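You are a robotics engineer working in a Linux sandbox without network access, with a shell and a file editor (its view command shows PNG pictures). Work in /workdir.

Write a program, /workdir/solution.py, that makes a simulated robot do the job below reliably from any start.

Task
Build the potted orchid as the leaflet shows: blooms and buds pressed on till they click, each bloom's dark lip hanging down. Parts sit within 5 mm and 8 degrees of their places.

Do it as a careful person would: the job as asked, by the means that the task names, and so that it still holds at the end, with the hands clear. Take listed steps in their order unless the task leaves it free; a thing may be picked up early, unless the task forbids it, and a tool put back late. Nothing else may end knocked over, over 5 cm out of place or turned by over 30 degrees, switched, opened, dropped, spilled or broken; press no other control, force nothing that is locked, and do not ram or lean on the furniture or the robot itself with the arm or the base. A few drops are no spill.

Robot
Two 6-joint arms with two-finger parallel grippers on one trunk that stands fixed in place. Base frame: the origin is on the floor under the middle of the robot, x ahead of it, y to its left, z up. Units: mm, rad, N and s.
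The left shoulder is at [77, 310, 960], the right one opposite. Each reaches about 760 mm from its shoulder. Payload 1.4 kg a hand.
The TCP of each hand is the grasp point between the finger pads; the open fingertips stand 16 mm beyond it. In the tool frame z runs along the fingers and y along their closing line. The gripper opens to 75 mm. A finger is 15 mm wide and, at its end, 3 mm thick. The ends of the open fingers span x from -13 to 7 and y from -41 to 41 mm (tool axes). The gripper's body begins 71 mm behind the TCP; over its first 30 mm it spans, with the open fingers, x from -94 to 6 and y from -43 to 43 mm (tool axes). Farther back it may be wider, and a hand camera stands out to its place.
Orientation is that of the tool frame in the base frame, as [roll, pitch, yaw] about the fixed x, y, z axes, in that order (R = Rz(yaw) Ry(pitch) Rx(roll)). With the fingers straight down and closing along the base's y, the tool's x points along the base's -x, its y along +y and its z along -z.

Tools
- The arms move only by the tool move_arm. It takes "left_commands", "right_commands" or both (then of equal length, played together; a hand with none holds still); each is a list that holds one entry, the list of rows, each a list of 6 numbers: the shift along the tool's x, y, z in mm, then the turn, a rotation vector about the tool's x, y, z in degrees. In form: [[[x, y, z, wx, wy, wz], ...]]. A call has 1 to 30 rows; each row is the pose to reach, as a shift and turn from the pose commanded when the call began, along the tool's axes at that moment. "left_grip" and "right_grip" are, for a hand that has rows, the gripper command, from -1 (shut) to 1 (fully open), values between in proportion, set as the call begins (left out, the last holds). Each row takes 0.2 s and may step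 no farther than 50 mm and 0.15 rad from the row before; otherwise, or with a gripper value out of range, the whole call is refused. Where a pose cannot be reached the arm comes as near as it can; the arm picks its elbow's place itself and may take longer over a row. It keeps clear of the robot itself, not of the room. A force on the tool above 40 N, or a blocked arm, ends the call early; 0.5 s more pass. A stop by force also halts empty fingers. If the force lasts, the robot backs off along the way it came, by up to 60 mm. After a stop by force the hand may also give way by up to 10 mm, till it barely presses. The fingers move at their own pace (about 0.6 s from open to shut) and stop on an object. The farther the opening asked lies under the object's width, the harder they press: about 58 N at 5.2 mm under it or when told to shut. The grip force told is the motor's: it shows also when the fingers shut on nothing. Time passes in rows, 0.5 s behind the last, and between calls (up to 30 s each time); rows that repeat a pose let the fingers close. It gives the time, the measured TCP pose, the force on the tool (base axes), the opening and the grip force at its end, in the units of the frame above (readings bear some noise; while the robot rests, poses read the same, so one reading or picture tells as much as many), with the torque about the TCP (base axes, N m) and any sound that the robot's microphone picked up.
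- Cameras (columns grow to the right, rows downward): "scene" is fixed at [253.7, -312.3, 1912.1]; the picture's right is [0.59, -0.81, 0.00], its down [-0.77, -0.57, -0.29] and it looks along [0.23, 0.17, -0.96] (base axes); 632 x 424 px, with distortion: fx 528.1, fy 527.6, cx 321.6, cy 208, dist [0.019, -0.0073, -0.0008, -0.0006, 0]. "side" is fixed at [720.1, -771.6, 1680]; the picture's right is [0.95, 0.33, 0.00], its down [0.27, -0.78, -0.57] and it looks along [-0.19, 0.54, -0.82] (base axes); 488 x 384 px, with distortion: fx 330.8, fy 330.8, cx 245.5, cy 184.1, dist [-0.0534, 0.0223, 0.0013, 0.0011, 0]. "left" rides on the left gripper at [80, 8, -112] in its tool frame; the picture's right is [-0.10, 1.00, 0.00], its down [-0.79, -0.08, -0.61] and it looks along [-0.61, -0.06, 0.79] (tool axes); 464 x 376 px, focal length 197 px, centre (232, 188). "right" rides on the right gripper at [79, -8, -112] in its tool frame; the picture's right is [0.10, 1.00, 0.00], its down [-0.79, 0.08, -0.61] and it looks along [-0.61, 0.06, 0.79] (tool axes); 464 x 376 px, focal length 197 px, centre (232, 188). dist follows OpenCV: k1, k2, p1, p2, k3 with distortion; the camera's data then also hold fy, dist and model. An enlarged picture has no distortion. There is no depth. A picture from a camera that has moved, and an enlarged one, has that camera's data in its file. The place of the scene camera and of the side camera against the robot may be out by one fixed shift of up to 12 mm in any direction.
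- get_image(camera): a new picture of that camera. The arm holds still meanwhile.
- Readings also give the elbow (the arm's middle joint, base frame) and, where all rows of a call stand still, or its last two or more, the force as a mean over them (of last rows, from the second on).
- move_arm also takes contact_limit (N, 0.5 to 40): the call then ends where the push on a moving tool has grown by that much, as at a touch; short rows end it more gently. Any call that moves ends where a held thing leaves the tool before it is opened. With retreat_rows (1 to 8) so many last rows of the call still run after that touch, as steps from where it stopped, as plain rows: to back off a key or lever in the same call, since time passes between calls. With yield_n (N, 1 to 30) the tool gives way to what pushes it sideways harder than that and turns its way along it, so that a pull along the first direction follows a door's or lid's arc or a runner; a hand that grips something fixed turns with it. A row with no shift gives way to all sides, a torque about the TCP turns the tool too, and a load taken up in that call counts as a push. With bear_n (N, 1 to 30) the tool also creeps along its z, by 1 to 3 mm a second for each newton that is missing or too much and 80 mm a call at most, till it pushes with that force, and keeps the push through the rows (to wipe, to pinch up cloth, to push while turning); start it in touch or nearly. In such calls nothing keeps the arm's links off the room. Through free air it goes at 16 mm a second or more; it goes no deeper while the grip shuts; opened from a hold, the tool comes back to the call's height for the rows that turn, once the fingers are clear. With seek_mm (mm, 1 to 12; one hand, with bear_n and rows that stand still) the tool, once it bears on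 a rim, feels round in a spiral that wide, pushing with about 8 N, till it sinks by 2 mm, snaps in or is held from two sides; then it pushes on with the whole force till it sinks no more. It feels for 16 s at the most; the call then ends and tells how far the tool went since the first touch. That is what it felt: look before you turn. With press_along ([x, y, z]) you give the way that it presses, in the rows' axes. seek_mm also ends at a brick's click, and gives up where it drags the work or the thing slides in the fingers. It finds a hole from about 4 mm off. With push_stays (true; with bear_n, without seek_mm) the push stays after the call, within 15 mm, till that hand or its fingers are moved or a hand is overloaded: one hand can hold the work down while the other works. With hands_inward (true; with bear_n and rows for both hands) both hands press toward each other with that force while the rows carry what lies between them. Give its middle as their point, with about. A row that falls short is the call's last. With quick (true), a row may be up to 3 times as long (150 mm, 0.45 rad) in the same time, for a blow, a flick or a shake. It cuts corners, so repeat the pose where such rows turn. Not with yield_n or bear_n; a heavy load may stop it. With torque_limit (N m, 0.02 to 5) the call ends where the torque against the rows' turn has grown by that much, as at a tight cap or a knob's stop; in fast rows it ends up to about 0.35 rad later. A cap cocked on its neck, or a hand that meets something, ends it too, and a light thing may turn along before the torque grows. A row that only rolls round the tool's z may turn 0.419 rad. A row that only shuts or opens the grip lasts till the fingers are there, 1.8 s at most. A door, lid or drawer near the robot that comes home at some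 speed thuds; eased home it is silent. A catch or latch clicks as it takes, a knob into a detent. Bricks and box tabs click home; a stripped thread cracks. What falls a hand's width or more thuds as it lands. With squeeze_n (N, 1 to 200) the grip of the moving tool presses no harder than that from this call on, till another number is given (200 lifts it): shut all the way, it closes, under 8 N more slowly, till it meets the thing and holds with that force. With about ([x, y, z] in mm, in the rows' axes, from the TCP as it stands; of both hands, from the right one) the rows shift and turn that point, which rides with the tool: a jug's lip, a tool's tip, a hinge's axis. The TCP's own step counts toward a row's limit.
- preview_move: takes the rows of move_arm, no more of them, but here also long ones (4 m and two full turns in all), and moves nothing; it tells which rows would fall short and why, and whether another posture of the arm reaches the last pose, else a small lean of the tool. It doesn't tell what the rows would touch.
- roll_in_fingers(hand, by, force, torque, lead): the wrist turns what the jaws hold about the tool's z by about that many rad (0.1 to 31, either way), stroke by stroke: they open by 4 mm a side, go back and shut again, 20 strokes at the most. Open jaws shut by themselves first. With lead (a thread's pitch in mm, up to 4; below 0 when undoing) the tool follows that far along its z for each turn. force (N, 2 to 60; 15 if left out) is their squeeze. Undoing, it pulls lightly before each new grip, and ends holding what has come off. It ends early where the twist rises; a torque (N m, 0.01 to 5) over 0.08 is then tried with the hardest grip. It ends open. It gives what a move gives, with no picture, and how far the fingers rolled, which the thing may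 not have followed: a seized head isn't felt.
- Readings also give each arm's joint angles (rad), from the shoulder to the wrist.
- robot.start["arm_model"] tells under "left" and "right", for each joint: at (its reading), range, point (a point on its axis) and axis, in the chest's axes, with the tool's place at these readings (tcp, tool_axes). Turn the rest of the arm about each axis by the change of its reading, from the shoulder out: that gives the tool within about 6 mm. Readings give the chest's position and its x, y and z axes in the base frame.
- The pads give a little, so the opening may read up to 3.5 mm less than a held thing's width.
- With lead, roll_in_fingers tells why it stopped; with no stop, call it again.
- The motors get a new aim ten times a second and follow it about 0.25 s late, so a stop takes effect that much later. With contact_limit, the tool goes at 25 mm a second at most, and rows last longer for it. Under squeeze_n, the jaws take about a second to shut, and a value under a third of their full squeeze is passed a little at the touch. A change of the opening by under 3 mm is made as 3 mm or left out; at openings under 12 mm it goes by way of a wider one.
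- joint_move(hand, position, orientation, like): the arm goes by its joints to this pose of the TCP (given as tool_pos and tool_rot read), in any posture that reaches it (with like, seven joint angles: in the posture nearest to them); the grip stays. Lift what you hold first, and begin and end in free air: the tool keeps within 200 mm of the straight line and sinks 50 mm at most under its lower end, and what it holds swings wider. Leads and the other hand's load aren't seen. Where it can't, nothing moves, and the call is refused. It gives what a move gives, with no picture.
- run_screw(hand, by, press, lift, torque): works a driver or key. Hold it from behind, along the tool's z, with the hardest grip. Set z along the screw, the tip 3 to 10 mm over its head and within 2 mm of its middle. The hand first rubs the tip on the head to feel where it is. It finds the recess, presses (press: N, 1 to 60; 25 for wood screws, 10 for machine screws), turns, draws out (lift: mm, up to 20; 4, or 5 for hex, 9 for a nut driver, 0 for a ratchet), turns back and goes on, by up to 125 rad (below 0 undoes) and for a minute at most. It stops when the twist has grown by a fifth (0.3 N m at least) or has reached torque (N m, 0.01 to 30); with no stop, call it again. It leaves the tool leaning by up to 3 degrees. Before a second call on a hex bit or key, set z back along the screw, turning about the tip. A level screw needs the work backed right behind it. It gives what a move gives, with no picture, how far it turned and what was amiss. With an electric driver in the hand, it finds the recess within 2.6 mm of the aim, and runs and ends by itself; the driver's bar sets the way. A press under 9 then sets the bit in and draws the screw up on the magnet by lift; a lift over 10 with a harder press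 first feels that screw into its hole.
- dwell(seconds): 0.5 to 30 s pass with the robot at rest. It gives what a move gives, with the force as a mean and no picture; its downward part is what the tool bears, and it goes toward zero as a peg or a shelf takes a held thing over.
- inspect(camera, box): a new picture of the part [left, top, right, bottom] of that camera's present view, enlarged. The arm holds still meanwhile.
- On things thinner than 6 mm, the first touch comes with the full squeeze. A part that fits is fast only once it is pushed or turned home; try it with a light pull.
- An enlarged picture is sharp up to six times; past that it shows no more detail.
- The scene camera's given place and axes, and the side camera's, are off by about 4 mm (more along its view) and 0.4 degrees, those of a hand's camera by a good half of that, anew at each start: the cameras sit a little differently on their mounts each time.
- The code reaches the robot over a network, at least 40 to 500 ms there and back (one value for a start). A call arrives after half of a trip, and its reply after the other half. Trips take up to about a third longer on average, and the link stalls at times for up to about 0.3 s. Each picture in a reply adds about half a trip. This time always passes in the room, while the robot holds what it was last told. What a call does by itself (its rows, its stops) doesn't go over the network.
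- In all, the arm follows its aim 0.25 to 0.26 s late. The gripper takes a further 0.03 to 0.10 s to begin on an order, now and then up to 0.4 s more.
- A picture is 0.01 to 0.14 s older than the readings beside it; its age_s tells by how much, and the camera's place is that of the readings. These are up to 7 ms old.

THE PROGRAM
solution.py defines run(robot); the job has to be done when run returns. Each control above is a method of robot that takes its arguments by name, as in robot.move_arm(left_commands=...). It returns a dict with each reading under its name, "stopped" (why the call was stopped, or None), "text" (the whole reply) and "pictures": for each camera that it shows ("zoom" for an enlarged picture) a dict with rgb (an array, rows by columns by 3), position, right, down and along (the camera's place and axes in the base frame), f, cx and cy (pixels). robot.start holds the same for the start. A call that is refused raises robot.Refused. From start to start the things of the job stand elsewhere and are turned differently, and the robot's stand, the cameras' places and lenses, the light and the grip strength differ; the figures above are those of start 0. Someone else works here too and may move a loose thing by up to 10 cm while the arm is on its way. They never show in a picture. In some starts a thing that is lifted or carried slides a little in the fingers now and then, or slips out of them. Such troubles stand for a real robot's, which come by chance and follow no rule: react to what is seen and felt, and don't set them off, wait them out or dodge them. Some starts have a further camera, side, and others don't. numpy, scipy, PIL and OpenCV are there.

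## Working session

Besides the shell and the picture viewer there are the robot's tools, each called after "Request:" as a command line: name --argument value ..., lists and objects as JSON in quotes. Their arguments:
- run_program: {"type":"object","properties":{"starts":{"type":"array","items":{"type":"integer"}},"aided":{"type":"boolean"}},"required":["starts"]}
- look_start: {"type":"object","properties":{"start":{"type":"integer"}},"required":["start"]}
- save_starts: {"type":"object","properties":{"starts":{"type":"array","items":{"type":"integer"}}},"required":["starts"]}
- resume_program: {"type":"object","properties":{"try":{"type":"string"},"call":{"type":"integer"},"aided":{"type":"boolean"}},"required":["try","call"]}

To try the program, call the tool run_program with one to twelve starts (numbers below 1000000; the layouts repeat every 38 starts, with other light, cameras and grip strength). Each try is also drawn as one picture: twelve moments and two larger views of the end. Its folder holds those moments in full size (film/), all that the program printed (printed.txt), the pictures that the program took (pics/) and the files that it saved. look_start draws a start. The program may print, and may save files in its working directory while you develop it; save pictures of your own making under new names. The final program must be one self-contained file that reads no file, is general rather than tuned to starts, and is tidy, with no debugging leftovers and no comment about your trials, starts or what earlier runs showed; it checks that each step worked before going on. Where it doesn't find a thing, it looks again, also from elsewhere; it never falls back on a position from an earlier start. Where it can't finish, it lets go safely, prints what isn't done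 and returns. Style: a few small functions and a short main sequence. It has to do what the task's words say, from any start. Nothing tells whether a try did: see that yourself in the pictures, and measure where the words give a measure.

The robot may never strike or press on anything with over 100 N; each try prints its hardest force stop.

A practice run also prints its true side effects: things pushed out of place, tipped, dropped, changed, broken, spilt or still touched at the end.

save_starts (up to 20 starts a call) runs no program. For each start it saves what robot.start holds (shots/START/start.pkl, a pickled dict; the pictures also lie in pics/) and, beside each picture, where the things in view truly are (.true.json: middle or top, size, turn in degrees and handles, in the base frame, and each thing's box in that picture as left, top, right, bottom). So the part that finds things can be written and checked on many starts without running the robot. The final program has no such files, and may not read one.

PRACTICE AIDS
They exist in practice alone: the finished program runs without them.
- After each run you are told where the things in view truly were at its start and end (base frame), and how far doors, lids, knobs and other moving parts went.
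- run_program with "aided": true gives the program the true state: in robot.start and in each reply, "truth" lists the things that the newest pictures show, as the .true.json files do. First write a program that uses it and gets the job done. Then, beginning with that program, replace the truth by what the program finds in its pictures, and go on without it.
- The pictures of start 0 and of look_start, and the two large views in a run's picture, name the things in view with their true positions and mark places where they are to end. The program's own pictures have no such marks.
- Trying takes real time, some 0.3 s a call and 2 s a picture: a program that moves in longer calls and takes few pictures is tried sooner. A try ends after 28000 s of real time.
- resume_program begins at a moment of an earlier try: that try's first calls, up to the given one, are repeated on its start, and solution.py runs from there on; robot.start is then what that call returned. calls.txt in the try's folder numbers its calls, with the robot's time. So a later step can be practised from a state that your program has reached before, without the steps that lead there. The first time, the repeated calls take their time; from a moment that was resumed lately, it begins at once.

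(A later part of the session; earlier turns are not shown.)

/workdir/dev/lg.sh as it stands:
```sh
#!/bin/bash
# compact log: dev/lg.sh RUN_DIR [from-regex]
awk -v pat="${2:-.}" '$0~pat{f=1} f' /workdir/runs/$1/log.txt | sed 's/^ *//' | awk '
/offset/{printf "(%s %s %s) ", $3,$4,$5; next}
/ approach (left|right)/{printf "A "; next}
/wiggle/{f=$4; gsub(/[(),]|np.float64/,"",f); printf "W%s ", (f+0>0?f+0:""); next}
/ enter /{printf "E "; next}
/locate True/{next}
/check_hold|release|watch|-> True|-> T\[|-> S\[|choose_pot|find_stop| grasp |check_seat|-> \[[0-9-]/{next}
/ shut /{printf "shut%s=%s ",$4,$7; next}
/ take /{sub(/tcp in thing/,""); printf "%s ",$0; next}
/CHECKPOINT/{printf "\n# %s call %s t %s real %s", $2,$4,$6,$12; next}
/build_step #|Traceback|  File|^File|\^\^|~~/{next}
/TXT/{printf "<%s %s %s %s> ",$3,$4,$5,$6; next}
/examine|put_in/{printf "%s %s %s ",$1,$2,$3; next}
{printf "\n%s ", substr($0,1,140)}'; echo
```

```bash
cd /workdir; ls; ls runs | tail -8; cat runs/037_start2/log.txt | head -60; wc -l dev/src/*
```

```text
__pycache__
dev
pics
runs
shots
solution.py
start0
034_start19
034_start5
035_start9
036_start9
037_start11
037_start2
037_start5
037_start9
CHECKPOINT c_prepare call 0 t 0 pics 0 cpu 0 real 0
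[2|11] search
 [11|11] TROUBLE the left arm has no free way
prepare: the left arm has no free way
[11|11] free_hands
[11|11] search
 [20|11] TROUBLE the left arm has no free way
prepare: the left arm has no free way
[20|11] free_hands
[20|11] search
 [29|11] TROUBLE the left arm has no free way
prepare: the left arm has no free way
[29|11] free_hands
[29|11] search
 [38|11] TROUBLE the left arm has no free way
prepare: the left arm has no free way
CHECKPOINT c_withdraw call 38 t 11 pics 36 cpu 61 real 122
[38|11] free_hands
Not done: long leaf on the pot, long leaf on the pot, short leaf on the pot, short leaf on the pot, tall spike on the pot, bloom on the tall spike, bloom on the tall spike, bloom on the tall spike, bloom on the tall spike, bloom on the tall spike, bloom on the tall spike, bud on the tall spike, short spike on the pot, bloom on the short spike, bloom on the short spike, bloom on the short spike, bloom on the short spike, bloom on the short spike, bud on the short spike
   148 dev/src/a_geom.py
   183 dev/src/b_models.py
   295 dev/src/c_vision.py
   212 dev/src/d_find.py
   230 dev/src/e_arm.py
   139 dev/src/f_space.py
   231 dev/src/g_cell.py
   341 dev/src/h_plan.py
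   163 dev/src/i_look.py
   348 dev/src/j_hand.py
    98 dev/src/k_main.py
  2388 total
```

```bash
cd /workdir; cat dev/src/k_main*.py
```

```text
# ---------------------------------------------------------------- the job

def prepare(cell):
    for arm in cell.arms:
        arm.follow(paced([arm.q, PARKS[0]]))
    search(cell)


def make_room(cell):
    clear_away(cell, cell.pot.T, np.zeros((0, 3)))


def askew(seat, along, degrees):
    return degrees > 7.5 or along > 3.5 and seat.base == "pot"


def build_step(cell, seat):
    """Put a part into its seat, and see to it till it is home and straight."""
    arms = []
    if seat not in cell.seated:
        goal = seat_station(cell.table, seat, cell.plant)
        arm = fetch(cell, seat.kind, goal)
        arms = put_in(cell, hand_over(cell, arm, goal) if choose_variant(cell, arm, seat) is None else arm, seat)
    for effort in range(5):
        thing, offset = cell.seated[seat], check_seat(cell, arms, seat)
        if offset is None and not thing.clicked:
            cell.forget(thing)
            raise Trouble(f"the {seat.kind} isn't in its seat")
        if offset and askew(seat, *offset):
            arms = regrip(cell, seat)
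        elif seat.base != "pot" and not thing.clicked and (effort < 2 or offset[0] > 1.2):
            arms = pinch(cell, seat, effort)
        else:
            cell.done.add(seat)
            return
    raise Trouble(f"the {seat.kind} doesn't sit right")


def build(cell):
    """Do the steps that are still open, in the leaflet's order. Of the long leaves, the one toward the table's middle comes first."""
    for seat in (SEATS[1::-1] if cell.pot.T[1, 3] > 0 else SEATS[:2]) + SEATS[2:]:
        if seat not in cell.done and any(part.kind == seat.base for part in cell.plant):
            attempt(cell, build_step, seat)


def review(cell):
    """Look at every part once more; one that has shifted since it was put in counts as not done."""
    for seat in [seat for seat in SEATS if seat in cell.done]:
        offset = check_seat(cell, [], seat)
        if offset and askew(seat, *offset):
            cell.done.remove(seat)


def free_hands(cell):
    for arm in cell.arms:
        if arm.held:
            with contextlib.suppress(Trouble):
                check_hold(cell, arm)
                lay_down(cell, arm, find_spare_place(cell, arm))


def withdraw(cell):
    free_hands(cell)
    for arm in cell.arms:
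        cell.park(arm)


def attempt(cell, step, *details, tries=4):
    """Do a step; if it goes wrong, see where things are now and start it afresh, another way. Tell whether it was done."""
    for arm in cell.arms:
        arm.setbacks = []
    for i in range(tries):
        try:
            if i or any(arm.held for arm in cell.arms):
                free_hands(cell)
                search(cell)
            step(cell, *details)
            return True
        except (Trouble, cell.robot.Refused) as trouble:
            print(f"{step.__name__}: {trouble}")
            for arm in cell.arms:
                arm.setbacks.append(arm.q)
    return False


def run(robot):
    cell = Cell(robot)
    if attempt(cell, prepare) and attempt(cell, calibrate):
        attempt(cell, place_pot)
        attempt(cell, make_room, tries=2)
        build(cell)
        attempt(cell, review, tries=2)
        build(cell)
    attempt(cell, withdraw)
    undone = [f"{seat.kind} on the {seat.base}" for seat in SEATS if seat not in cell.done]
    print("Not done: " + ", ".join(undone) if undone else "The orchid is built.")
```

```bash
cd /workdir; cat dev/src/f_space.py dev/src/g_cell.py
```

```text
# ---------------------------------------------------------------- keeping clear

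ROBOT_BOXES = [((-300, -455, 0), (190, 455, 878)), ((-90, -50, 0), (20, 50, 1800)), ((-300, 500, 0), (215, 1000, 920)),
               ((0, 235, 0), (135, 365, 1050)), ((0, -365, 0), (135, -235, 1050))]
ROOM = 14.0  # mm kept free around an arm that travels
BALL_SIZES = np.array([3.5, 8, 12, 18, 50])


def box_distance(points, low, high):
    out = np.maximum(np.asarray(low) - points, points - np.asarray(high))
    return np.linalg.norm(np.maximum(out, 0), axis=-1) + np.minimum(out.max(-1), 0)


def gap_to(tree, balls, enough):
    """The gap between each ball and some points, counted up to a limit."""
    gaps = np.full(balls.shape[:-1], float(enough))
    for group in balls[..., 3] < 10, balls[..., 3] >= 10:
        part = balls[group]
        gaps[group] = tree.query(part[:, :3], distance_upper_bound=part[:, 3].max(initial=0) + enough)[0] - part[:, 3]
    return np.minimum(gaps, enough)


class Space:
    """The table, the robot's stand, some things and perhaps the balls of another arm, none smaller than berth, as obstacles."""

    def __init__(self, table, things, balls=None, margin=0.0, berth=30.0):
        self.table, self.margin = table, margin
        self.stand, self.flat = [(np.eye(4), *corners) for corners in ROBOT_BOXES], [(np.eye(4), (*table[0], 0), (*table[1], TABLE))]
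        self.flat += [(inv(t.T), t.model.vertices.min(0), t.model.vertices.max(0)) for t in things if t.kind in FIXTURES]
        self.trees = [(cKDTree(np.concatenate([np.zeros((1, 3))] + [t.skin for t in things if t.kind not in FIXTURES + ("leaflet",)])), 0)]
        self.trees += [(cKDTree(t.skin), 15) for t in things if t.kind == "leaflet"]
        if balls is not None:
            sizes = np.maximum(BALL_SIZES[np.searchsorted(BALL_SIZES, balls[:, 3])], berth)
            self.trees += [(cKDTree(balls[sizes == size, :3]), size) for size in set(sizes)]

    def clearance(self, balls, enough=25.0, furniture=True):
        """For sets of balls (n, k, 4), the least gap of each to the obstacles, counted up to a limit."""
        balls = balls + [0, 0, 0, self.margin]
        gaps = np.min([gap_to(tree, balls, enough + thick) - thick for tree, thick in self.trees], 0)
        low, back = balls[..., 2] - balls[..., 3] < TABLE + 20 + enough, balls[..., 0] - balls[..., 3] < 215 + enough
        for boxes, near, spare in ((self.flat, low, 0), (self.stand, back, self.margin + 8)) if furniture else ():
            for T, *corners in boxes:
                gaps[near] = np.minimum(gaps[near], box_distance(apply(T, balls[near, :3]), *corners) - balls[near, 3] + spare)
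        return gaps.min(1)

    def room(self, arm, poses, width, load=None, enough=ROOM):
        """For tool poses: the clearance of the arm, or a number far below zero where it can't reach."""
        qs, margin = arm.kin.inverse(poses)
        gaps = np.full(len(qs), -99.0)
        reached = np.flatnonzero(margin > 0.045)
        for part in np.array_split(reached, len(reached) // 400 + 1) if len(reached) else ():
            gaps[part] = self.clearance(arm.balls(qs[part], np.broadcast_to(width, len(qs))[part], load), enough)
        return gaps


def travel(a, b):
    return np.linalg.norm((a - b) * LEVER, axis=-1)


def waypoints(arm, ends, n=500):
    """Joint angles to try on the way: behind and above its ends at first, then farther and farther afield."""
    rng = np.random.default_rng(0)
    near = [shift(z=up) @ T @ shift(z=-back) for up, back in ((0, 50), (50, 0), (70, 70), (0, 120), (150, 0)) for T in arm.kin.chain(ends)[0]]
    qs, margin = arm.kin.inverse(np.array(near))
    mixed = ends[0] + rng.uniform(-0.3, 1.3, (n, 6)).clip(0, 1) * (ends[1] - ends[0])
    spread = np.linspace(0.2, 0.7, n)[:, None]
    far = (mixed + spread * (rng.normal(size=(n, 6)) - np.eye(6)[1])).clip(*(arm.kin.range + [0.08, -0.08]).T)
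    return np.r_[qs[margin > 0.06], far]


def way_out(arm, space, q):
    """Joint angles that lead in a straight line from q to where the arm has room, without coming nearer to anything."""
    T, options = arm.kin.forward(q), []
    for i, way in enumerate(unit([-T[:3, 2], Z, Z - T[:3, 2], *(side * T[:3, a] for a in (0, 1) for side in (1, -1))])):
        poses = np.array([shift(*way * mm) @ T for mm in range(0, 100, 6)])
        room = space.room(arm, poses, arm.width, arm.load)
        room[np.maximum.accumulate(np.maximum.accumulate(room) - room) > 1.5] = -FAR
        options.append((room.max() - room.argmax() / 8 - i / 3, poses[:room.argmax() + 1]))
        if room.max() >= ROOM and not i:
            break
    return arm.kin.inverse(max(options, key=lambda option: option[0])[1])[0]


def find_route(arm, space, start, goal, overhang):
    """Joint angles between which the arm can travel in straight joint moves, or None. A tree of ways grows from either end.

    What the hand carries keeps over the table, but for that overhang.
    """
    ends, load = np.array([start, goal]), arm.load
    at_ends = space.clearance(arm.balls(ends, load=load))

    def inland(qs):
        return inside(space.table, arm.kin.chain(qs)[0][:, :3, 3]) if arm.held else np.zeros(len(qs))

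    shore = min(*inland(ends), 80) - overhang

    def advance(a, b):
        """b if the way there is free, else a place short of the obstacle."""
        qs = np.linspace(a, b, int(travel(a, b) / np.clip(at_ends.min() + space.margin, 5, 12)) + 2)
        need = np.minimum(ROOM, (at_ends - 1.5 + 0.15 * travel(qs[:, None], ends)).min(1))
        for i in range(0, len(qs), 16):
            part = np.s_[i:i + 16]
            blocked = (space.clearance(arm.balls(qs[part], load=load), ROOM) < need[part]) | (inland(qs[part]) < shore)
            if blocked.any():
                return qs[max(i + blocked.argmax() - 4, 0)]
        return b

    def extend(tree, target):
        way = min(tree, key=lambda way: travel(way[-1], target))
        tree.append(way + [advance(way[-1], target)])
        return tree[-1]

    def shorten(route):
        k = next(k for k in range(len(route) - 1, 0, -1) if k == 1 or advance(route[0], route[k]) is route[k])
        return [route[0]] + (shorten(route[k:]) if k < len(route) - 1 else [route[k]])

    if advance(start, goal) is goal:
        return ends
    trees = [[start]], [[goal]]
    for i, target in enumerate(waypoints(arm, ends) if at_ends.min() + space.margin > -8 else ()):
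        one = extend(trees[i % 2], target)
        two = extend(trees[1 - i % 2], one[-1])
        if two[-1] is one[-1]:
            route = (one + two[-2::-1])[::1 - 2 * (i % 2)]
            for _ in range(2):
                route = shorten([q for a, b in zip(route, route[1:]) for q in np.linspace(a, b, 3, endpoint=False)] + route[-1:])[::-1]
            return np.array(route)
    return None


def paced(route, step=42.0):
    """Joint angles along a route that start and end gently and slow down at its corners."""
    rows = []
    for a, b in zip(route, route[1:]):
        t = np.linspace(0, 1, int(travel(a, b) / step) + 3)[1:]
        rows.append(a + np.outer(0.3 * t + 0.7 * t * t * (3 - 2 * t), b - a))
    return np.concatenate(rows)


# ---------------------------------------------------------------- the robot among the things

PARKS = np.array([(-0.6, -0.9, 2.3, 1.1, 1.57, 0), (0.25, -0.9, 2.3, 1.1, 1.57, 0)])
DOWNWARD = np.array([turn(Z, yaw) @ turn(Y, -tilt) @ turn(Y, 180) @ turn(Z, roll)
                     for yaw in range(-120, 121, 15) for tilt in range(4, 110, 12) for roll in range(-90, 91, 30)])


class Cell:
    """Both arms, the cameras and what is known about the things."""

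    def __init__(self, robot):
        self.robot, self.arms = robot, [Arm(robot, side) for side in SIDES]
        self.lenses = {name: robot.start["pictures"][name] for name in ("scene", *SIDES)}
        self.whites = {name: grey_of(picture["rgb"]) for name, picture in self.lenses.items()}
        self.scene, self.table, self.things = camera_of(self.lenses["scene"]), None, []
        self.seated, self.done, self.rng = {}, set(), np.random.default_rng(0)

    def all(self, kind):
        return [thing for thing in self.things if thing.kind == kind]

    def one(self, kind):
        if not self.all(kind):
            raise Trouble(f"the {kind} isn't in sight")
        return self.all(kind)[0]

    @property
    def pot(self):
        return self.one("pot")

    @property
    def plant(self):
        return [self.pot, *self.seated.values()]

    def forget(self, thing):
        """Give up a thing that isn't where it was, with all that sits on it."""
        for part in [t for t in self.things if t.parent is thing]:
            self.forget(part)
        self.things.remove(thing)
        self.seated = {seat: part for seat, part in self.seated.items() if part is not thing}
        self.done &= set(self.seated)

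    def other(self, arm):
        return self.arms[arm is self.arms[0]]

    def space(self, without=(), more=(), balls=None, margin=0.0):
        """The obstacles that no hand holds."""
        left_out = [arm.held for arm in self.arms] + list(without)
        return Space(self.table, [t for t in self.things if t not in left_out] + list(more), balls, margin)

    def around(self, arm, margin=0.0):
        """The obstacles for an arm, among them the other arm."""
        other = self.other(arm)
        return self.space(balls=other.balls(other.q, load=other.load)[0], margin=margin)

    def go(self, arm, q, margin=0.0, yields=True):
        """Travel to joint angles, around whatever is in the way; the other arm makes room if it may."""
        other = self.other(arm)
        yields = yields and not other.held
        if yields and Space(self.table, [], other.balls(other.q)[0]).clearance(arm.balls(q, load=arm.load), 60, False)[0] < 60:
            self.park(other)
        for overhang in 15, 300:
            space = self.around(arm, margin)
            out, back = way_out(arm, space, arm.q), way_out(arm, space, q)[::-1]
            route = find_route(arm, space, out[-1], back[0], overhang)
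            if route is not None:
                arm.trim = np.zeros(6)
                return arm.follow(np.r_[out[1:], paced(route), back[1:]])
            if yields:
                self.park(other)
        raise Trouble(f"the {arm.side} arm has no free way")

    def park(self, arm, which=0):
        if travel(arm.q, PARKS[which]) > 80:
            self.go(arm, PARKS[which], yields=False)

    def photo(self, arm, point, radius):
        """An enlarged view of a point's surroundings, from an arm's camera or else from the scene camera."""
        name = arm.side if arm else "scene"
        lens, c = self.lenses[name], apply(inv(arm.eye if arm else self.scene), point)
        size = np.array(lens["rgb"].shape[1::-1])
        half = size / 2 * np.clip(2 * radius * lens["f"] / max(c[2], 1) / size[1], 1 / 6, 1)
        centre = np.clip(c[:2] / max(c[2], 1) * lens["f"] + [lens["cx"], lens["cy"]], half, size - half)
        picture = self.robot.inspect(camera=name, box=np.round(np.r_[centre - half, centre + half]).astype(int).tolist())["pictures"]["zoom"]
        if arm:
            arm.read = arm.nominal.inverse(camera_of(picture) @ inv(arm.given_mount))[0][0]
        view = View(picture, self.whites[name], arm.eye if arm else self.scene)
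        view.doubt = view.doubt * (1 if arm else 2)
        for each in self.arms:
            view.cover_balls(each.balls(each.q)[0] + [0, 0, 0, 0.7 if each is arm else 3])
        if arm:
            view.hide(PALM, arm.T)
        return view

    def masked(self, view, thing):
        """A view with what other things hide of a thing left out."""
        view = view.copy()
        if thing.kind == "pot":
            view.cover(apply(thing.T, MODELS["walls"].skin(2)), 2)
        for other in self.things:
            near = np.linalg.norm(np.cross(other.middle - thing.middle, unit(thing.middle - view.camera[:3, 3])))
            if other is not thing and other.kind not in ("leaflet", "pad", "board") and near < thing.model.radius + other.model.radius + 10:
                view.cover(other.skin, other.model.spacing)
        return view

    def estimates(self, things, views, poses=None):
        """First guesses of the poses of things; how far off each may be depends on what holds it."""
        found = []
        for thing, T in zip(things, poses or [thing.T for thing in things]):
            base, middle = found[0] if found and thing.parent is things[0] else None, thing.model.middle
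            if base:
                prior = leeway(thing.local, (0.8, 0.8, 3), (3, 3, 6))
            elif thing.kind == "pot":
                prior = leeway(T, 3, (0.5, 0.5, 2), SOIL * Z)
            elif isinstance(thing.parent, Arm):
                prior = leeway(thing.local, (3, 2, 3), (3, 6, 3), apply(inv(thing.local), 9 * Z))
            elif thing.kind in STEMS and thing.parent:
                prior = leeway(T, 2.5, (1, 1, 4), STEMS[thing.kind][0])
            else:
                prior = leeway(T, 6, 7, middle)
            found.append(Estimate(thing.model, T, prior, [self.masked(view, thing) for view in views], base))
        return found

    def survey(self):
        """Look over the table with the scene camera, and add what isn't known yet."""
        height, width = self.lenses["scene"]["rgb"].shape[:2]
        boxes = [[round(k) for k in (i * width / 3, j * height / 3, (i + 1) * width / 3, (j + 1) * height / 3)] for j in range(3) for i in range(3)]
        view = View(mosaic([self.robot.inspect(camera="scene", box=b)["pictures"]["zoom"] for b in boxes]), self.whites["scene"], self.scene)
        for arm in self.arms:
            view.cover_balls(arm.balls(arm.q)[0] + [0, 0, 0, 8])
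        if self.table is None:
            self.table, self.things = find_table(view), [find_leaflet(view)]
        find_things(view, self.things, self.table)
        for pot in self.all("pot"):
            if pot.T[0, 0] < 0:
                pot.T = pot.T @ turn(Z, 180)

    def viewpoints(self, arm, point, ahead, space, room=ROOM):
        """Joint angles from which an arm has a point at that place in its tool frame, and the lines of sight."""
        poses = shift(*point) @ DOWNWARD @ shift(*-np.asarray(ahead, float))
        qs, margin = arm.kin.inverse(poses)
        poses, qs = poses[margin > 0.1], qs[margin > 0.1]
        free = space.room(arm, poses, arm.width, arm.load, room) >= room
        return qs[free], unit(point - (poses[free] @ arm.mount)[:, :3, 3])


def solve_calibration(cell, sightings, fingers, seen):
    """The arms' errors and the pot's pose that best explain the pictures of the pot and of the fingers."""
    own_spread = np.r_[np.full(6, 0.04), 0.002, np.full(3, 1.6), np.full(3, 0.005), np.full(3, 2.0), np.full(3, 0.002)]
    spread = np.r_[own_spread, own_spread, 10, 10, 4, 0.003, 0.003, 0.03, 1, 1, 0.3, 0.001, 0.001, 0.005]

    def adopt(p):
        for arm, own in zip(cell.arms, p[:38].reshape(2, 19)):
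            arm.offsets, arm.backlash, arm.mount = own[:6], own[6], arm.given_mount @ untwist(own[7:13])
            foot = arm.kin.points[0]
            arm.kin.base = untwist(p[38:44]) @ shift(*foot) @ untwist(own[13:]) @ shift(*-foot)
        cell.pot.T = seen @ untwist(p[44:])

    def misses(p):
        adopt(p * spread)
        terms = [p]
        for arm in cell.arms:
            qs = [read + arm.offsets + arm.backlash * way * np.eye(6)[0] for read, way, _, _ in sightings[arm.side]]
            for T, (_, _, M, root) in zip(arm.kin.chain(qs)[0] if qs else (), sightings[arm.side]):
                terms.append(root @ twist(inv(T @ arm.mount @ M) @ cell.pot.T))
            terms += [root @ twist(inv(arm.mount @ M)) for M, root in fingers[arm.side]]
        return np.concatenate(terms)

    adopt(least_squares(misses, np.zeros(len(spread)), loss="soft_l1", f_scale=3, max_nfev=12).x * spread)


def in_camera(estimate):
    """An estimate's pose in its one camera's frame, and the root of its information matrix."""
    return inv(estimate.views[0].camera) @ estimate.T, np.linalg.cholesky(inv(estimate.covariance)).T


def sight_pot(cell, arm, doubt):
    view, pot = cell.photo(arm, apply(cell.pot.T, SOIL * Z), 65 + doubt), cell.pot
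    view.doubt = np.array([0.5, 0.5, 0.5, 0.0015, 0.0015, 0.0015])
    view = cell.masked(view, pot)
    T = slide(view, pot.model, pot.T, doubt, np.arange(-3, 4) * doubt / 30)
    found, = fit([Estimate(pot.model, T, leeway(T, 25, 6, SOIL * Z), [view])], (20, 14, 10, 6, 4, 3, 3))
    return [(arm.read, arm.way, *in_camera(found))] if found.share > 0.6 else []


def sight_fingers(cell, arm):
    """Pictures of an arm's own fingertips against a bare part of the table."""
    spots = box(cell.table[0, 0] + np.arange(100, 500, 40), np.linspace(cell.table[0, 1] + 70, cell.table[1, 1] - 70, 26), [TABLE])
    taken = cKDTree(np.concatenate([t.model.skin(12) @ t.T[:3, :3].T + t.T[:3, 3] for t in cell.things])[:, :2]).query(spots[:, :2])[0]
    spot = spots[np.argmax(np.minimum(taken, 120) - 0.1 * np.linalg.norm(spots - arm.kin.points[0], axis=1))]
    qs, _ = cell.viewpoints(arm, spot, -arm.mount[:3, 3] * 1.2, cell.around(arm), 40)
    cell.go(arm, qs[travel(qs, arm.q).argmin()])
    found = []
    for width in (60, 25):
        arm.grip(width)
        view = cell.photo(arm, apply(arm.T, -5 * Z), 0.45 * width + 15)
        view.rgb, view.doubt = view.rgb / np.percentile(view.rgb, 90, axis=(0, 1)).astype(np.float32), view.doubt / 4
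        view.depth[:] = FAR
        estimate, = fit([Estimate(gripper_model(arm.width), arm.T, leeway(arm.T, 4, 1), [view])], (24, 16, 10, 6, 4, 3))
        found += [in_camera(estimate)] if estimate.share > 0.6 else []
    return found


def calibrate(cell):
    """Find how far the arms and cameras are off their readings, by looking at the pot from many postures."""
    sightings, fingers, seen = {side: [] for side in SIDES}, {side: [] for side in SIDES}, cell.pot.T
    for arm in cell.arms:
        visited = [PARKS[0]]
        for i in range(14):
            known = len(sightings[arm.side])
            margin, ahead = (45, 240) if known < 3 else (15, (110, 200)[i % 2])
            qs, sights = cell.viewpoints(arm, apply(cell.pot.T, SOIL * Z), (15, 0, ahead), cell.around(arm, margin))
            qs = qs[sights[:, 2] < -0.55]
            if known < 8 and len(qs):
                novelty = np.linalg.norm((qs[:, None] - visited) * [3, 1.5, 1.5, 1.5, 1.5, 0.7], axis=2).min(1)
                visited.append(qs[novelty.argmax() if known else np.abs(qs[:, 3:] - [0, 1.57, 0]).sum(1).argmin()])
                with contextlib.suppress(Trouble):
                    cell.go(arm, visited[-1], margin)
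                    sightings[arm.side] += sight_pot(cell, arm, 70 if known < 2 else 40 if known < 4 else 12)
                    solve_calibration(cell, sightings, fingers, seen)
        if len(sightings[arm.side]) < 6:
            raise Trouble(f"the {arm.side} camera doesn't find the pot")
        fingers[arm.side] = sight_fingers(cell, arm)
        solve_calibration(cell, sightings, fingers, seen)
        cell.park(arm)
    error = (cell.pot.T - seen)[:2, 3]
    cell.scene, cell.table = shift(*error) @ cell.scene, cell.table + error
    for thing in cell.things:
        if thing is not cell.pot:
            thing.T = shift(*error) @ thing.T
```

```bash
cd /workdir; cat dev/src/i_look.py; dev/lg.sh 037_start9 | cut -c1-220 | head -150
```

```text
# ---------------------------------------------------------------- looking closely

SURE, SEEN = 0.7, 0.42  # shares of a thing's outline that a picture has to bear out
STAND_OFF = 70.0


def coarse(view, factor):
    small = copy.copy(view)
    size = (view.shape[1] // factor, view.shape[0] // factor)
    whole = np.s_[:size[1] * factor, :size[0] * factor]
    small.rgb = cv2.resize(view.rgb[whole], size, interpolation=cv2.INTER_AREA)
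    small.depth = cv2.resize(view.depth[whole], size, interpolation=cv2.INTER_NEAREST)
    small.f, small.centre, small.shape = view.f / factor, (view.centre + 0.5) / factor - 0.5, size[::-1]
    small.maps, small.blur = {}, 0.5
    return small


def refine(estimates):
    """Fit from coarse to fine."""
    sharp = [e.views for e in estimates]
    for e in estimates:
        e.views = [coarse(view, int(np.clip(round(view.scale(apply(e.T, e.model.middle)) / 1.6), 1, 6))) for view in e.views]
    fit(estimates, (10, 7, 4))
    moved = [view.camera for view in estimates[0].views]
    for e, views in zip(estimates, sharp):
        e.views = views
    return fit(estimates, (8, 5, 4, 3), moved)


def other_guesses(cell, view, thing):
    """Poses worth trying for a thing that isn't quite where it was expected."""
    T = slide(view, thing.model, thing.T, 25)
    rolled = [T @ turn(Z, roll) for roll in range(30, 360, 30) if thing.kind == "bloom"]
    if isinstance(thing.parent, Arm):
        pads = thing.parent.T @ shift(z=9)
        return [T] + rolled + [slide(view, thing.model, pads @ turn(Y, pivot) @ inv(pads) @ thing.T, 18) for pivot in (-15, 15, -32, 32)]
    if thing.kind in STEMS and thing.parent:
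        outward = np.sign(STEMS[thing.kind][-1, 0])
        return [T] + [thing.T @ turn(Y, outward * yaw) @ turn(X, -tilt) for yaw, tilt in ((3.5, 0), (-3.5, 0), (1, 2), (-1, -2), (4, 3))]
    if not thing.loose:
        return [T] + rolled
    slid = apply(T, thing.model.middle)
    resting = guesses(view, [thing.kind], thing.middle, 30)[:4] if thing.kind not in STEMS else []
    return ([shift(*view.at_height(view.project(slid), thing.middle[2]) - slid) @ T]
            + [along_sight(view, kind, U, cell.things) for _, kind, U in resting])


def locate(cell, things, views):
    """Set the poses of things, bases first, from some views; tell whether they show them. The pot may be hidden by what sits in it."""
    found = refine(cell.estimates(things, views))
    if min(e.share for e in found) < SURE:
        starts = []
        for thing, first in zip(things, found):
            poses = other_guesses(cell, cell.masked(views[0], thing), thing) if first.share < SURE else []
            others = [refine(cell.estimates([thing], views, [T]))[0] for T in poses]
            starts.append(max([first] + others, key=lambda e: e.share + 0.08 * (e is first)))
        if starts != found:
            found = refine(cell.estimates(things, views, [e.T for e in starts]))
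    for thing, e in zip(things, found):
        if e.share > SEEN:
            thing.T = e.T
    return all(e.share > SEEN or thing.kind == "pot" and len(things) > 1 for thing, e in zip(things, found))


def look(cell, arms, things, point, radius):
    """Locate things near a point as the first arm has to reach them; a second camera tells how they lie to each other."""
    views = [cell.photo(arm, point, radius) for arm in arms]
    for view, doubt in zip(views, (0.2, 2)):
        view.doubt = view.doubt * doubt
    return locate(cell, things, views)


def examine(cell, arm, thing, P):
    """Locate a loose thing from aside and then from short of the tool pose P."""
    space, last = cell.space(), P @ shift(-8, 0, -STAND_OFF)
    focus = apply(P, 9 * Z) if thing.kind in STEMS else thing.middle
    qs, sights = cell.viewpoints(arm, focus, (15, 0, 110), space)
    if not len(qs):
        raise Trouble(f"the {arm.side} camera can't get near a {thing.kind}")
    if space.room(arm, last[None], arm.width)[0] > 10:
        end, sight = arm.joints(last), unit(focus - (last @ arm.mount)[:3, 3])
    else:
        k = (travel(qs, arm.joints(P)) + 1000 * (sights[:, 2] > -0.6)).argmin()
        end, sight = qs[k], sights[k]
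    cost = 0.3 * travel(qs, arm.q) + travel(qs, end) + 3000 * np.maximum(sights @ sight - 0.83, 0) + 2000 * np.maximum(sights[:, 2] + 0.6, 0)
    views = []
    for q in qs[cost.argmin()], end:
        cell.go(arm, q)
        views.insert(0, cell.photo(arm, focus, min(thing.model.radius + 18, 85)))
    if not locate(cell, [thing], views):
        cell.forget(thing)
        raise Trouble(f"a {thing.kind} isn't where it was")


def visible(eyes, points, balls):
    """The share of the points that each eye sees past the balls."""
    rays = eyes[:, None] - points
    offsets = balls[:, :3] - points[:, None]
    along = np.einsum("epk,pbk->epb", unit(rays), offsets)
    blocked = (along > 6) & (along < np.linalg.norm(rays, axis=2)[..., None]) & (np.sum(offsets ** 2, 2) - along ** 2 < (balls[:, 3] + 1) ** 2)
    return 1 - blocked.any(2).mean(1)


def watch(cell, arm, points, axis, slant, elsewhere=False):
    """Bring a camera to where it sees some points past the other hand, at about that cosine to an axis. Tell if it got there."""
    worker, focus = cell.other(arm), points.mean(0)
    near = [t for t in cell.plant if np.linalg.norm(t.middle - focus) < t.model.radius + 80]
    balls = np.concatenate([worker.balls(worker.q)[0]] + [thing_balls(t.model, t.T, 2.5) for t in near])
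    greens = np.concatenate([thing_balls(t.model, t.T, 3) for t in cell.plant if t.kind != "bloom"])
    space, options = cell.around(arm), []
    for ahead in (90, 170, 280):
        qs, sights = cell.viewpoints(arm, focus, (15, 0, ahead), space, 20)
        steep, alike, same = (np.abs(sights @ unit(v)) for v in (axis, focus - worker.eye[:3, 3], focus - arm.eye[:3, 3]))
        askew = 1 - (unit(sights - np.outer(sights @ axis, axis)) @ worker.T[:3, 1]) ** 2
        moved = 2 * same ** 8 if elsewhere else travel(qs, arm.q) / 1500
        options += zip(ahead / 250 + 3 * (steep - slant) ** 2 + alike ** 4 + askew ** 2 * bool(worker.held) + moved, qs)
    options = sorted(options, key=lambda option: option[0])[:240]
    if not options:
        return False
    cost, qs = (np.array(v) for v in zip(*options))
    eyes = (arm.kin.chain(qs)[0] @ arm.mount)[:, :3, 3]
    for weight, places, obstacles in (4, eyes, balls), (1.5, 3 * focus - 2 * eyes, greens):
        cost -= weight * np.concatenate([visible(part, points, obstacles) for part in np.array_split(places, len(eyes) // 20 + 1)])
    for q in qs[np.argsort(cost)[:12:5]]:
        with contextlib.suppress(Trouble):
            cell.go(arm, q, yields=False)
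            return True
    return False


def search(cell):
    """Fold the arms back and find anew what lies on the table. What isn't seen is taken to lie where it was."""
    unseen = None
    for which in range(len(PARKS)):
        for arm in cell.arms:
            cell.park(arm, which)
        if unseen is None:
            unseen = [t for t in cell.things if t.loose or t.kind == "pot" and not cell.seated]
            cell.things = [t for t in cell.things if t not in unseen]
        cell.survey()
        if all(len(cell.all(kind)) == n for kind, n in COUNTS.items() if not unseen or kind not in FIXTURES):
            break
    for thing in unseen:
        alike = cell.all(thing.kind)
        if len(alike) < COUNTS[thing.kind] and all(np.linalg.norm(t.middle - thing.middle) > 30 for t in alike):
            cell.things.append(thing)


def sweep(cell, kind):
    """Look over the table with the hands' cameras, from the pot outward, until loose things of a kind turn up."""
    spots = box(cell.table[0, 0] + np.array([80, 250, 420]), np.linspace(cell.table[0, 1] + 90, cell.table[1, 1] - 90, 7), [TABLE])
    for spot in spots[np.argsort(np.linalg.norm(spots - cell.pot.middle, axis=1))]:
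        arm = cell.arms[int(spot[1] < 0)]
        qs, sights = cell.viewpoints(arm, spot, (70, 0, 230), cell.space(), 30)
        if len(qs):
            cell.go(arm, qs[(sights[:, 2] + travel(qs, arm.q) / 5000).argmin()])
            find_things(cell.photo(arm, spot, 130), cell.things, cell.table)
        found = [t for t in cell.all(kind) if t.loose]
        if found:
            return found
    raise Trouble(f"no {kind} is left on the table")

# c_prepare call 0 t 0 real 0
[2|10] search 
# c_calibrate call 11 t 10 real 27
[11|10] calibrate 
# c_place_pot call 65 t 168 real 144
[65|168] place_pot 
[65|168] drag_pot A A E shut40=62.0 
# c_make_room call 94 t 219 real 196
[94|219] make_room 
# c_build_step00 call 94 t 219 real 219[94|219] examine left A E shut35=38.9 [107|275] take left long leaf  [77.  -1.4 58.2] z [-0.31 -0.   -0.95] y [-0.  1. -0.] tilt 22 
[109|278] hand_over left S[480. -98. 794.] 
[109|278] find_meeting left S[480. -98. 794.] 
[109|278] -> [T[314.  87. 862.],155] cpu 0.2 A E shut35=12.9 [123|307] take right long leaf  [-10.2  -0.2  36.8] z [ 0.95  0.01 -0.31] y [-0.01  1.    0.  ] tilt 37 [126|310] put_in right 
[128|325] TROUBLE the right arm has no free way 
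build_step: the right arm has no free way 
[128|325] free_hands 
[129|325] find_spare_place right 
[129|325] lay_down right T[ 337. -492.  740.] E 
[134|350] search 
[145|358] TROUBLE the left arm has no free way 
build_step: the left arm has no free way 
[145|358] free_hands 
[145|358] search 
[154|358] TROUBLE the left arm has no free way 
build_step: the left arm has no free way 
[154|358] free_hands 
[154|358] search 
[163|358] TROUBLE the left arm has no free way 
build_step: the left arm has no free way 
# c_build_step01 call 163 t 358 real 405[163|358] examine right A E shut35=38.6 [174|426] take right long leaf  [50.8  0.4 59.5] z [-0.01  0.   -1.  ] y [0.01 1.   0.  ] tilt 4 
[176|428] hand_over right S[ 482. -165.  794.] 
[176|428] find_meeting right S[ 482. -165.  794.] 
[176|428] -> [T[ 346. -135.  833.],27] cpu 0.2 A E shut35=13.2 [190|459] take left long leaf  [-9.8 -0.3 38.2] z [ 0.95 -0.   -0.31] y [0. 1. 0.] tilt 49 [193|462] put_in left (5.0 44.1 2.3deg) A (1.3 26.4 1.3deg) W (4.3
# c_build_step02 call 221 t 511 real 515[221|510] examine left A E shut35=33.0 [231|530] take left short leaf  [35.8 -0.  59.8] z [-0.21 -0.   -0.98] y [-0.  1.  0.] tilt 16 
[233|533] hand_over left S[ 508. -131.  793.] 
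[233|533] find_meeting left S[ 508. -131.  793.] 
[233|533] -> [T[468. 147. 891.],140] cpu 0.2 A E shut35=12.9 [245|554] take right short leaf  [-9.9 -0.3 36.2] z [ 0.95  0.   -0.3 ] y [-0.  1. -0.] tilt 66 [248|557] put_in right (1.8 43.1 1.5deg) A (0.9 26.4 2.0deg) W 
# c_build_step03 call 288 t 615 real 653
[288|615] move_aside short leaf@[ 215 -118  749] S[ 450. -136.  790.] [288|615] examine left A E shut35=5.0 <heard: thud, thud, thud,> 
[302|653] TROUBLE the fingers missed a short leaf 
build_step: the fingers missed a short leaf 
[302|653] free_hands 
[302|653] search 
[314|670] TROUBLE the left arm has no free way 
build_step: the left arm has no free way 
[314|670] free_hands 
[314|670] search 
[323|670] TROUBLE the left arm has no free way 
build_step: the left arm has no free way 
[323|670] free_hands 
[323|670] search 
[332|670] TROUBLE the left arm has no free way 
build_step: the left arm has no free way 
# c_build_step04 call 332 t 670 real 743[332|670] examine left A E shut45=4.3 [344|733] take left tall spike  [-25.5 136.9  10.9] z [ 0.  0. -1.] y [-0.85 -0.52 -0.01] tilt 1 [346|735] put_in left (3.5 48.1 1.2deg) A (1.
# c_build_step05 call 373 t 781 real 810[373|781] examine left A E shut20=42.2 [384|811] take left bloom  [-0.7 -1.3 21. ] z [ 0.38 -0.14 -0.91] y [ 0.35  0.94 -0.  ] tilt 24 [386|814] put_in left (2.5 25.9 1.1deg) A (0.
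[403|858] ease_off [left,right] #5 bloom T[ 474. -117.  780.] (0.7 1.8 1.6deg) (0.6 1.8 1.2deg) (0.4 2.0 0.8deg) (0.5 3.3 0.8deg) 
[419|871] locate False tall spike 0.38 [-0.7 -0.2 -0.5  0.3  0.2 -0.2] bloom 0.00 [-0.3 -0.1  0.2  0.3  0.2 -0.2] 
[421|876] locate False tall spike 0.63 [ 0.3 -2.8 -5.1  0.6 -0.7 -0.3] bloom 0.05 [ 0.9 -2.6 -4.4  0.6 -0.7 -0.3] 
[423|879] locate False tall spike 0.94 [0.6 2.3 0.4 0.1 0.5 0. ] bloom 0.00 [0.6 2.3 1.  0.1 0.5 0. ] 
[426|889] locate False tall spike 0.09 [ 0.  0.  0.  0.  0. -0.] bloom 0.00 [ 0.  0.  0.  0.  0. -0.] 
[426|889] ->  cpu 4.0 
[426|889] TROUBLE the bloom isn't in its seat 
build_step: the bloom isn't in its seat 
[426|889] free_hands 
[426|889] search 
[439|908] TROUBLE the left arm has no free way 
build_step: the left arm has no free way 
[439|908] free_hands 
[439|908] search 
[448|908] TROUBLE the left arm has no free way 
build_step: the left arm has no free way 
[448|908] free_hands 
[448|908] search 
[457|908] TROUBLE the left arm has no free way 
build_step: the left arm has no free way 
# c_build_step06 call 457 t 909 real 1015[457|908] examine left A E shut20=42.6 [468|975] take left bloom  [-1.   2.  20.4] z [-0.01  0.   -1.  ] y [-1.   -0.    0.01] tilt 2 [470|977] put_in left (4.8 21.2 0.7deg) A (1.
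[493|1019] ease_off [left,right] #6 bloom T[ 475. -118.  779.] (0.5 2.2 1.9deg) (0.4 2.3 1.8deg) (0.5 2.1 1.2deg) (0.5 2.1 0.9deg) (0.3 2.1 0.7deg) (0.5 3.5 5.1deg) 
[515|1035] pinch #6 bloom 0 A E <heard: snap  > shut34=25.4 
[528|1087] -> [right] cpu 8.9 (0.0 0.6 0.9deg) 
# c_build_step07 call 529 t 1088 real 1175[529|1087] examine left A E shut20=41.9 [540|1115] take left bloom  [ 2.1 -1.1 19.9] z [ 0. -0. -1.] y [-0.  1. -0.] tilt 2 [542|1118] put_in left 
[542|1118] TROUBLE the right arm has no free way 
build_step: the right arm has no free way 
[542|1118] free_hands 
[543|1118] find_spare_place left 
[543|1118] lay_down left T[501. 359. 751.] E 
[549|1153] search 
[551|1162] TROUBLE the right arm has no free way 
build_step: the right arm has no free way 
# c_end call 551 t 1162 real 1287
try: f(*a) 
build(cell) 
attempt(cell, build_step, seat) 
return _attempt2(cell,step,*details,**k) 
return _attempt(cell,step,*details,**k) 
free_hands(cell) 
if LIMIT['seen']>LIMIT['troubles']: checkpoint(cell,'c_end'); raise RuntimeError('too many troubles') 
RuntimeError: too many troubles 
 
```

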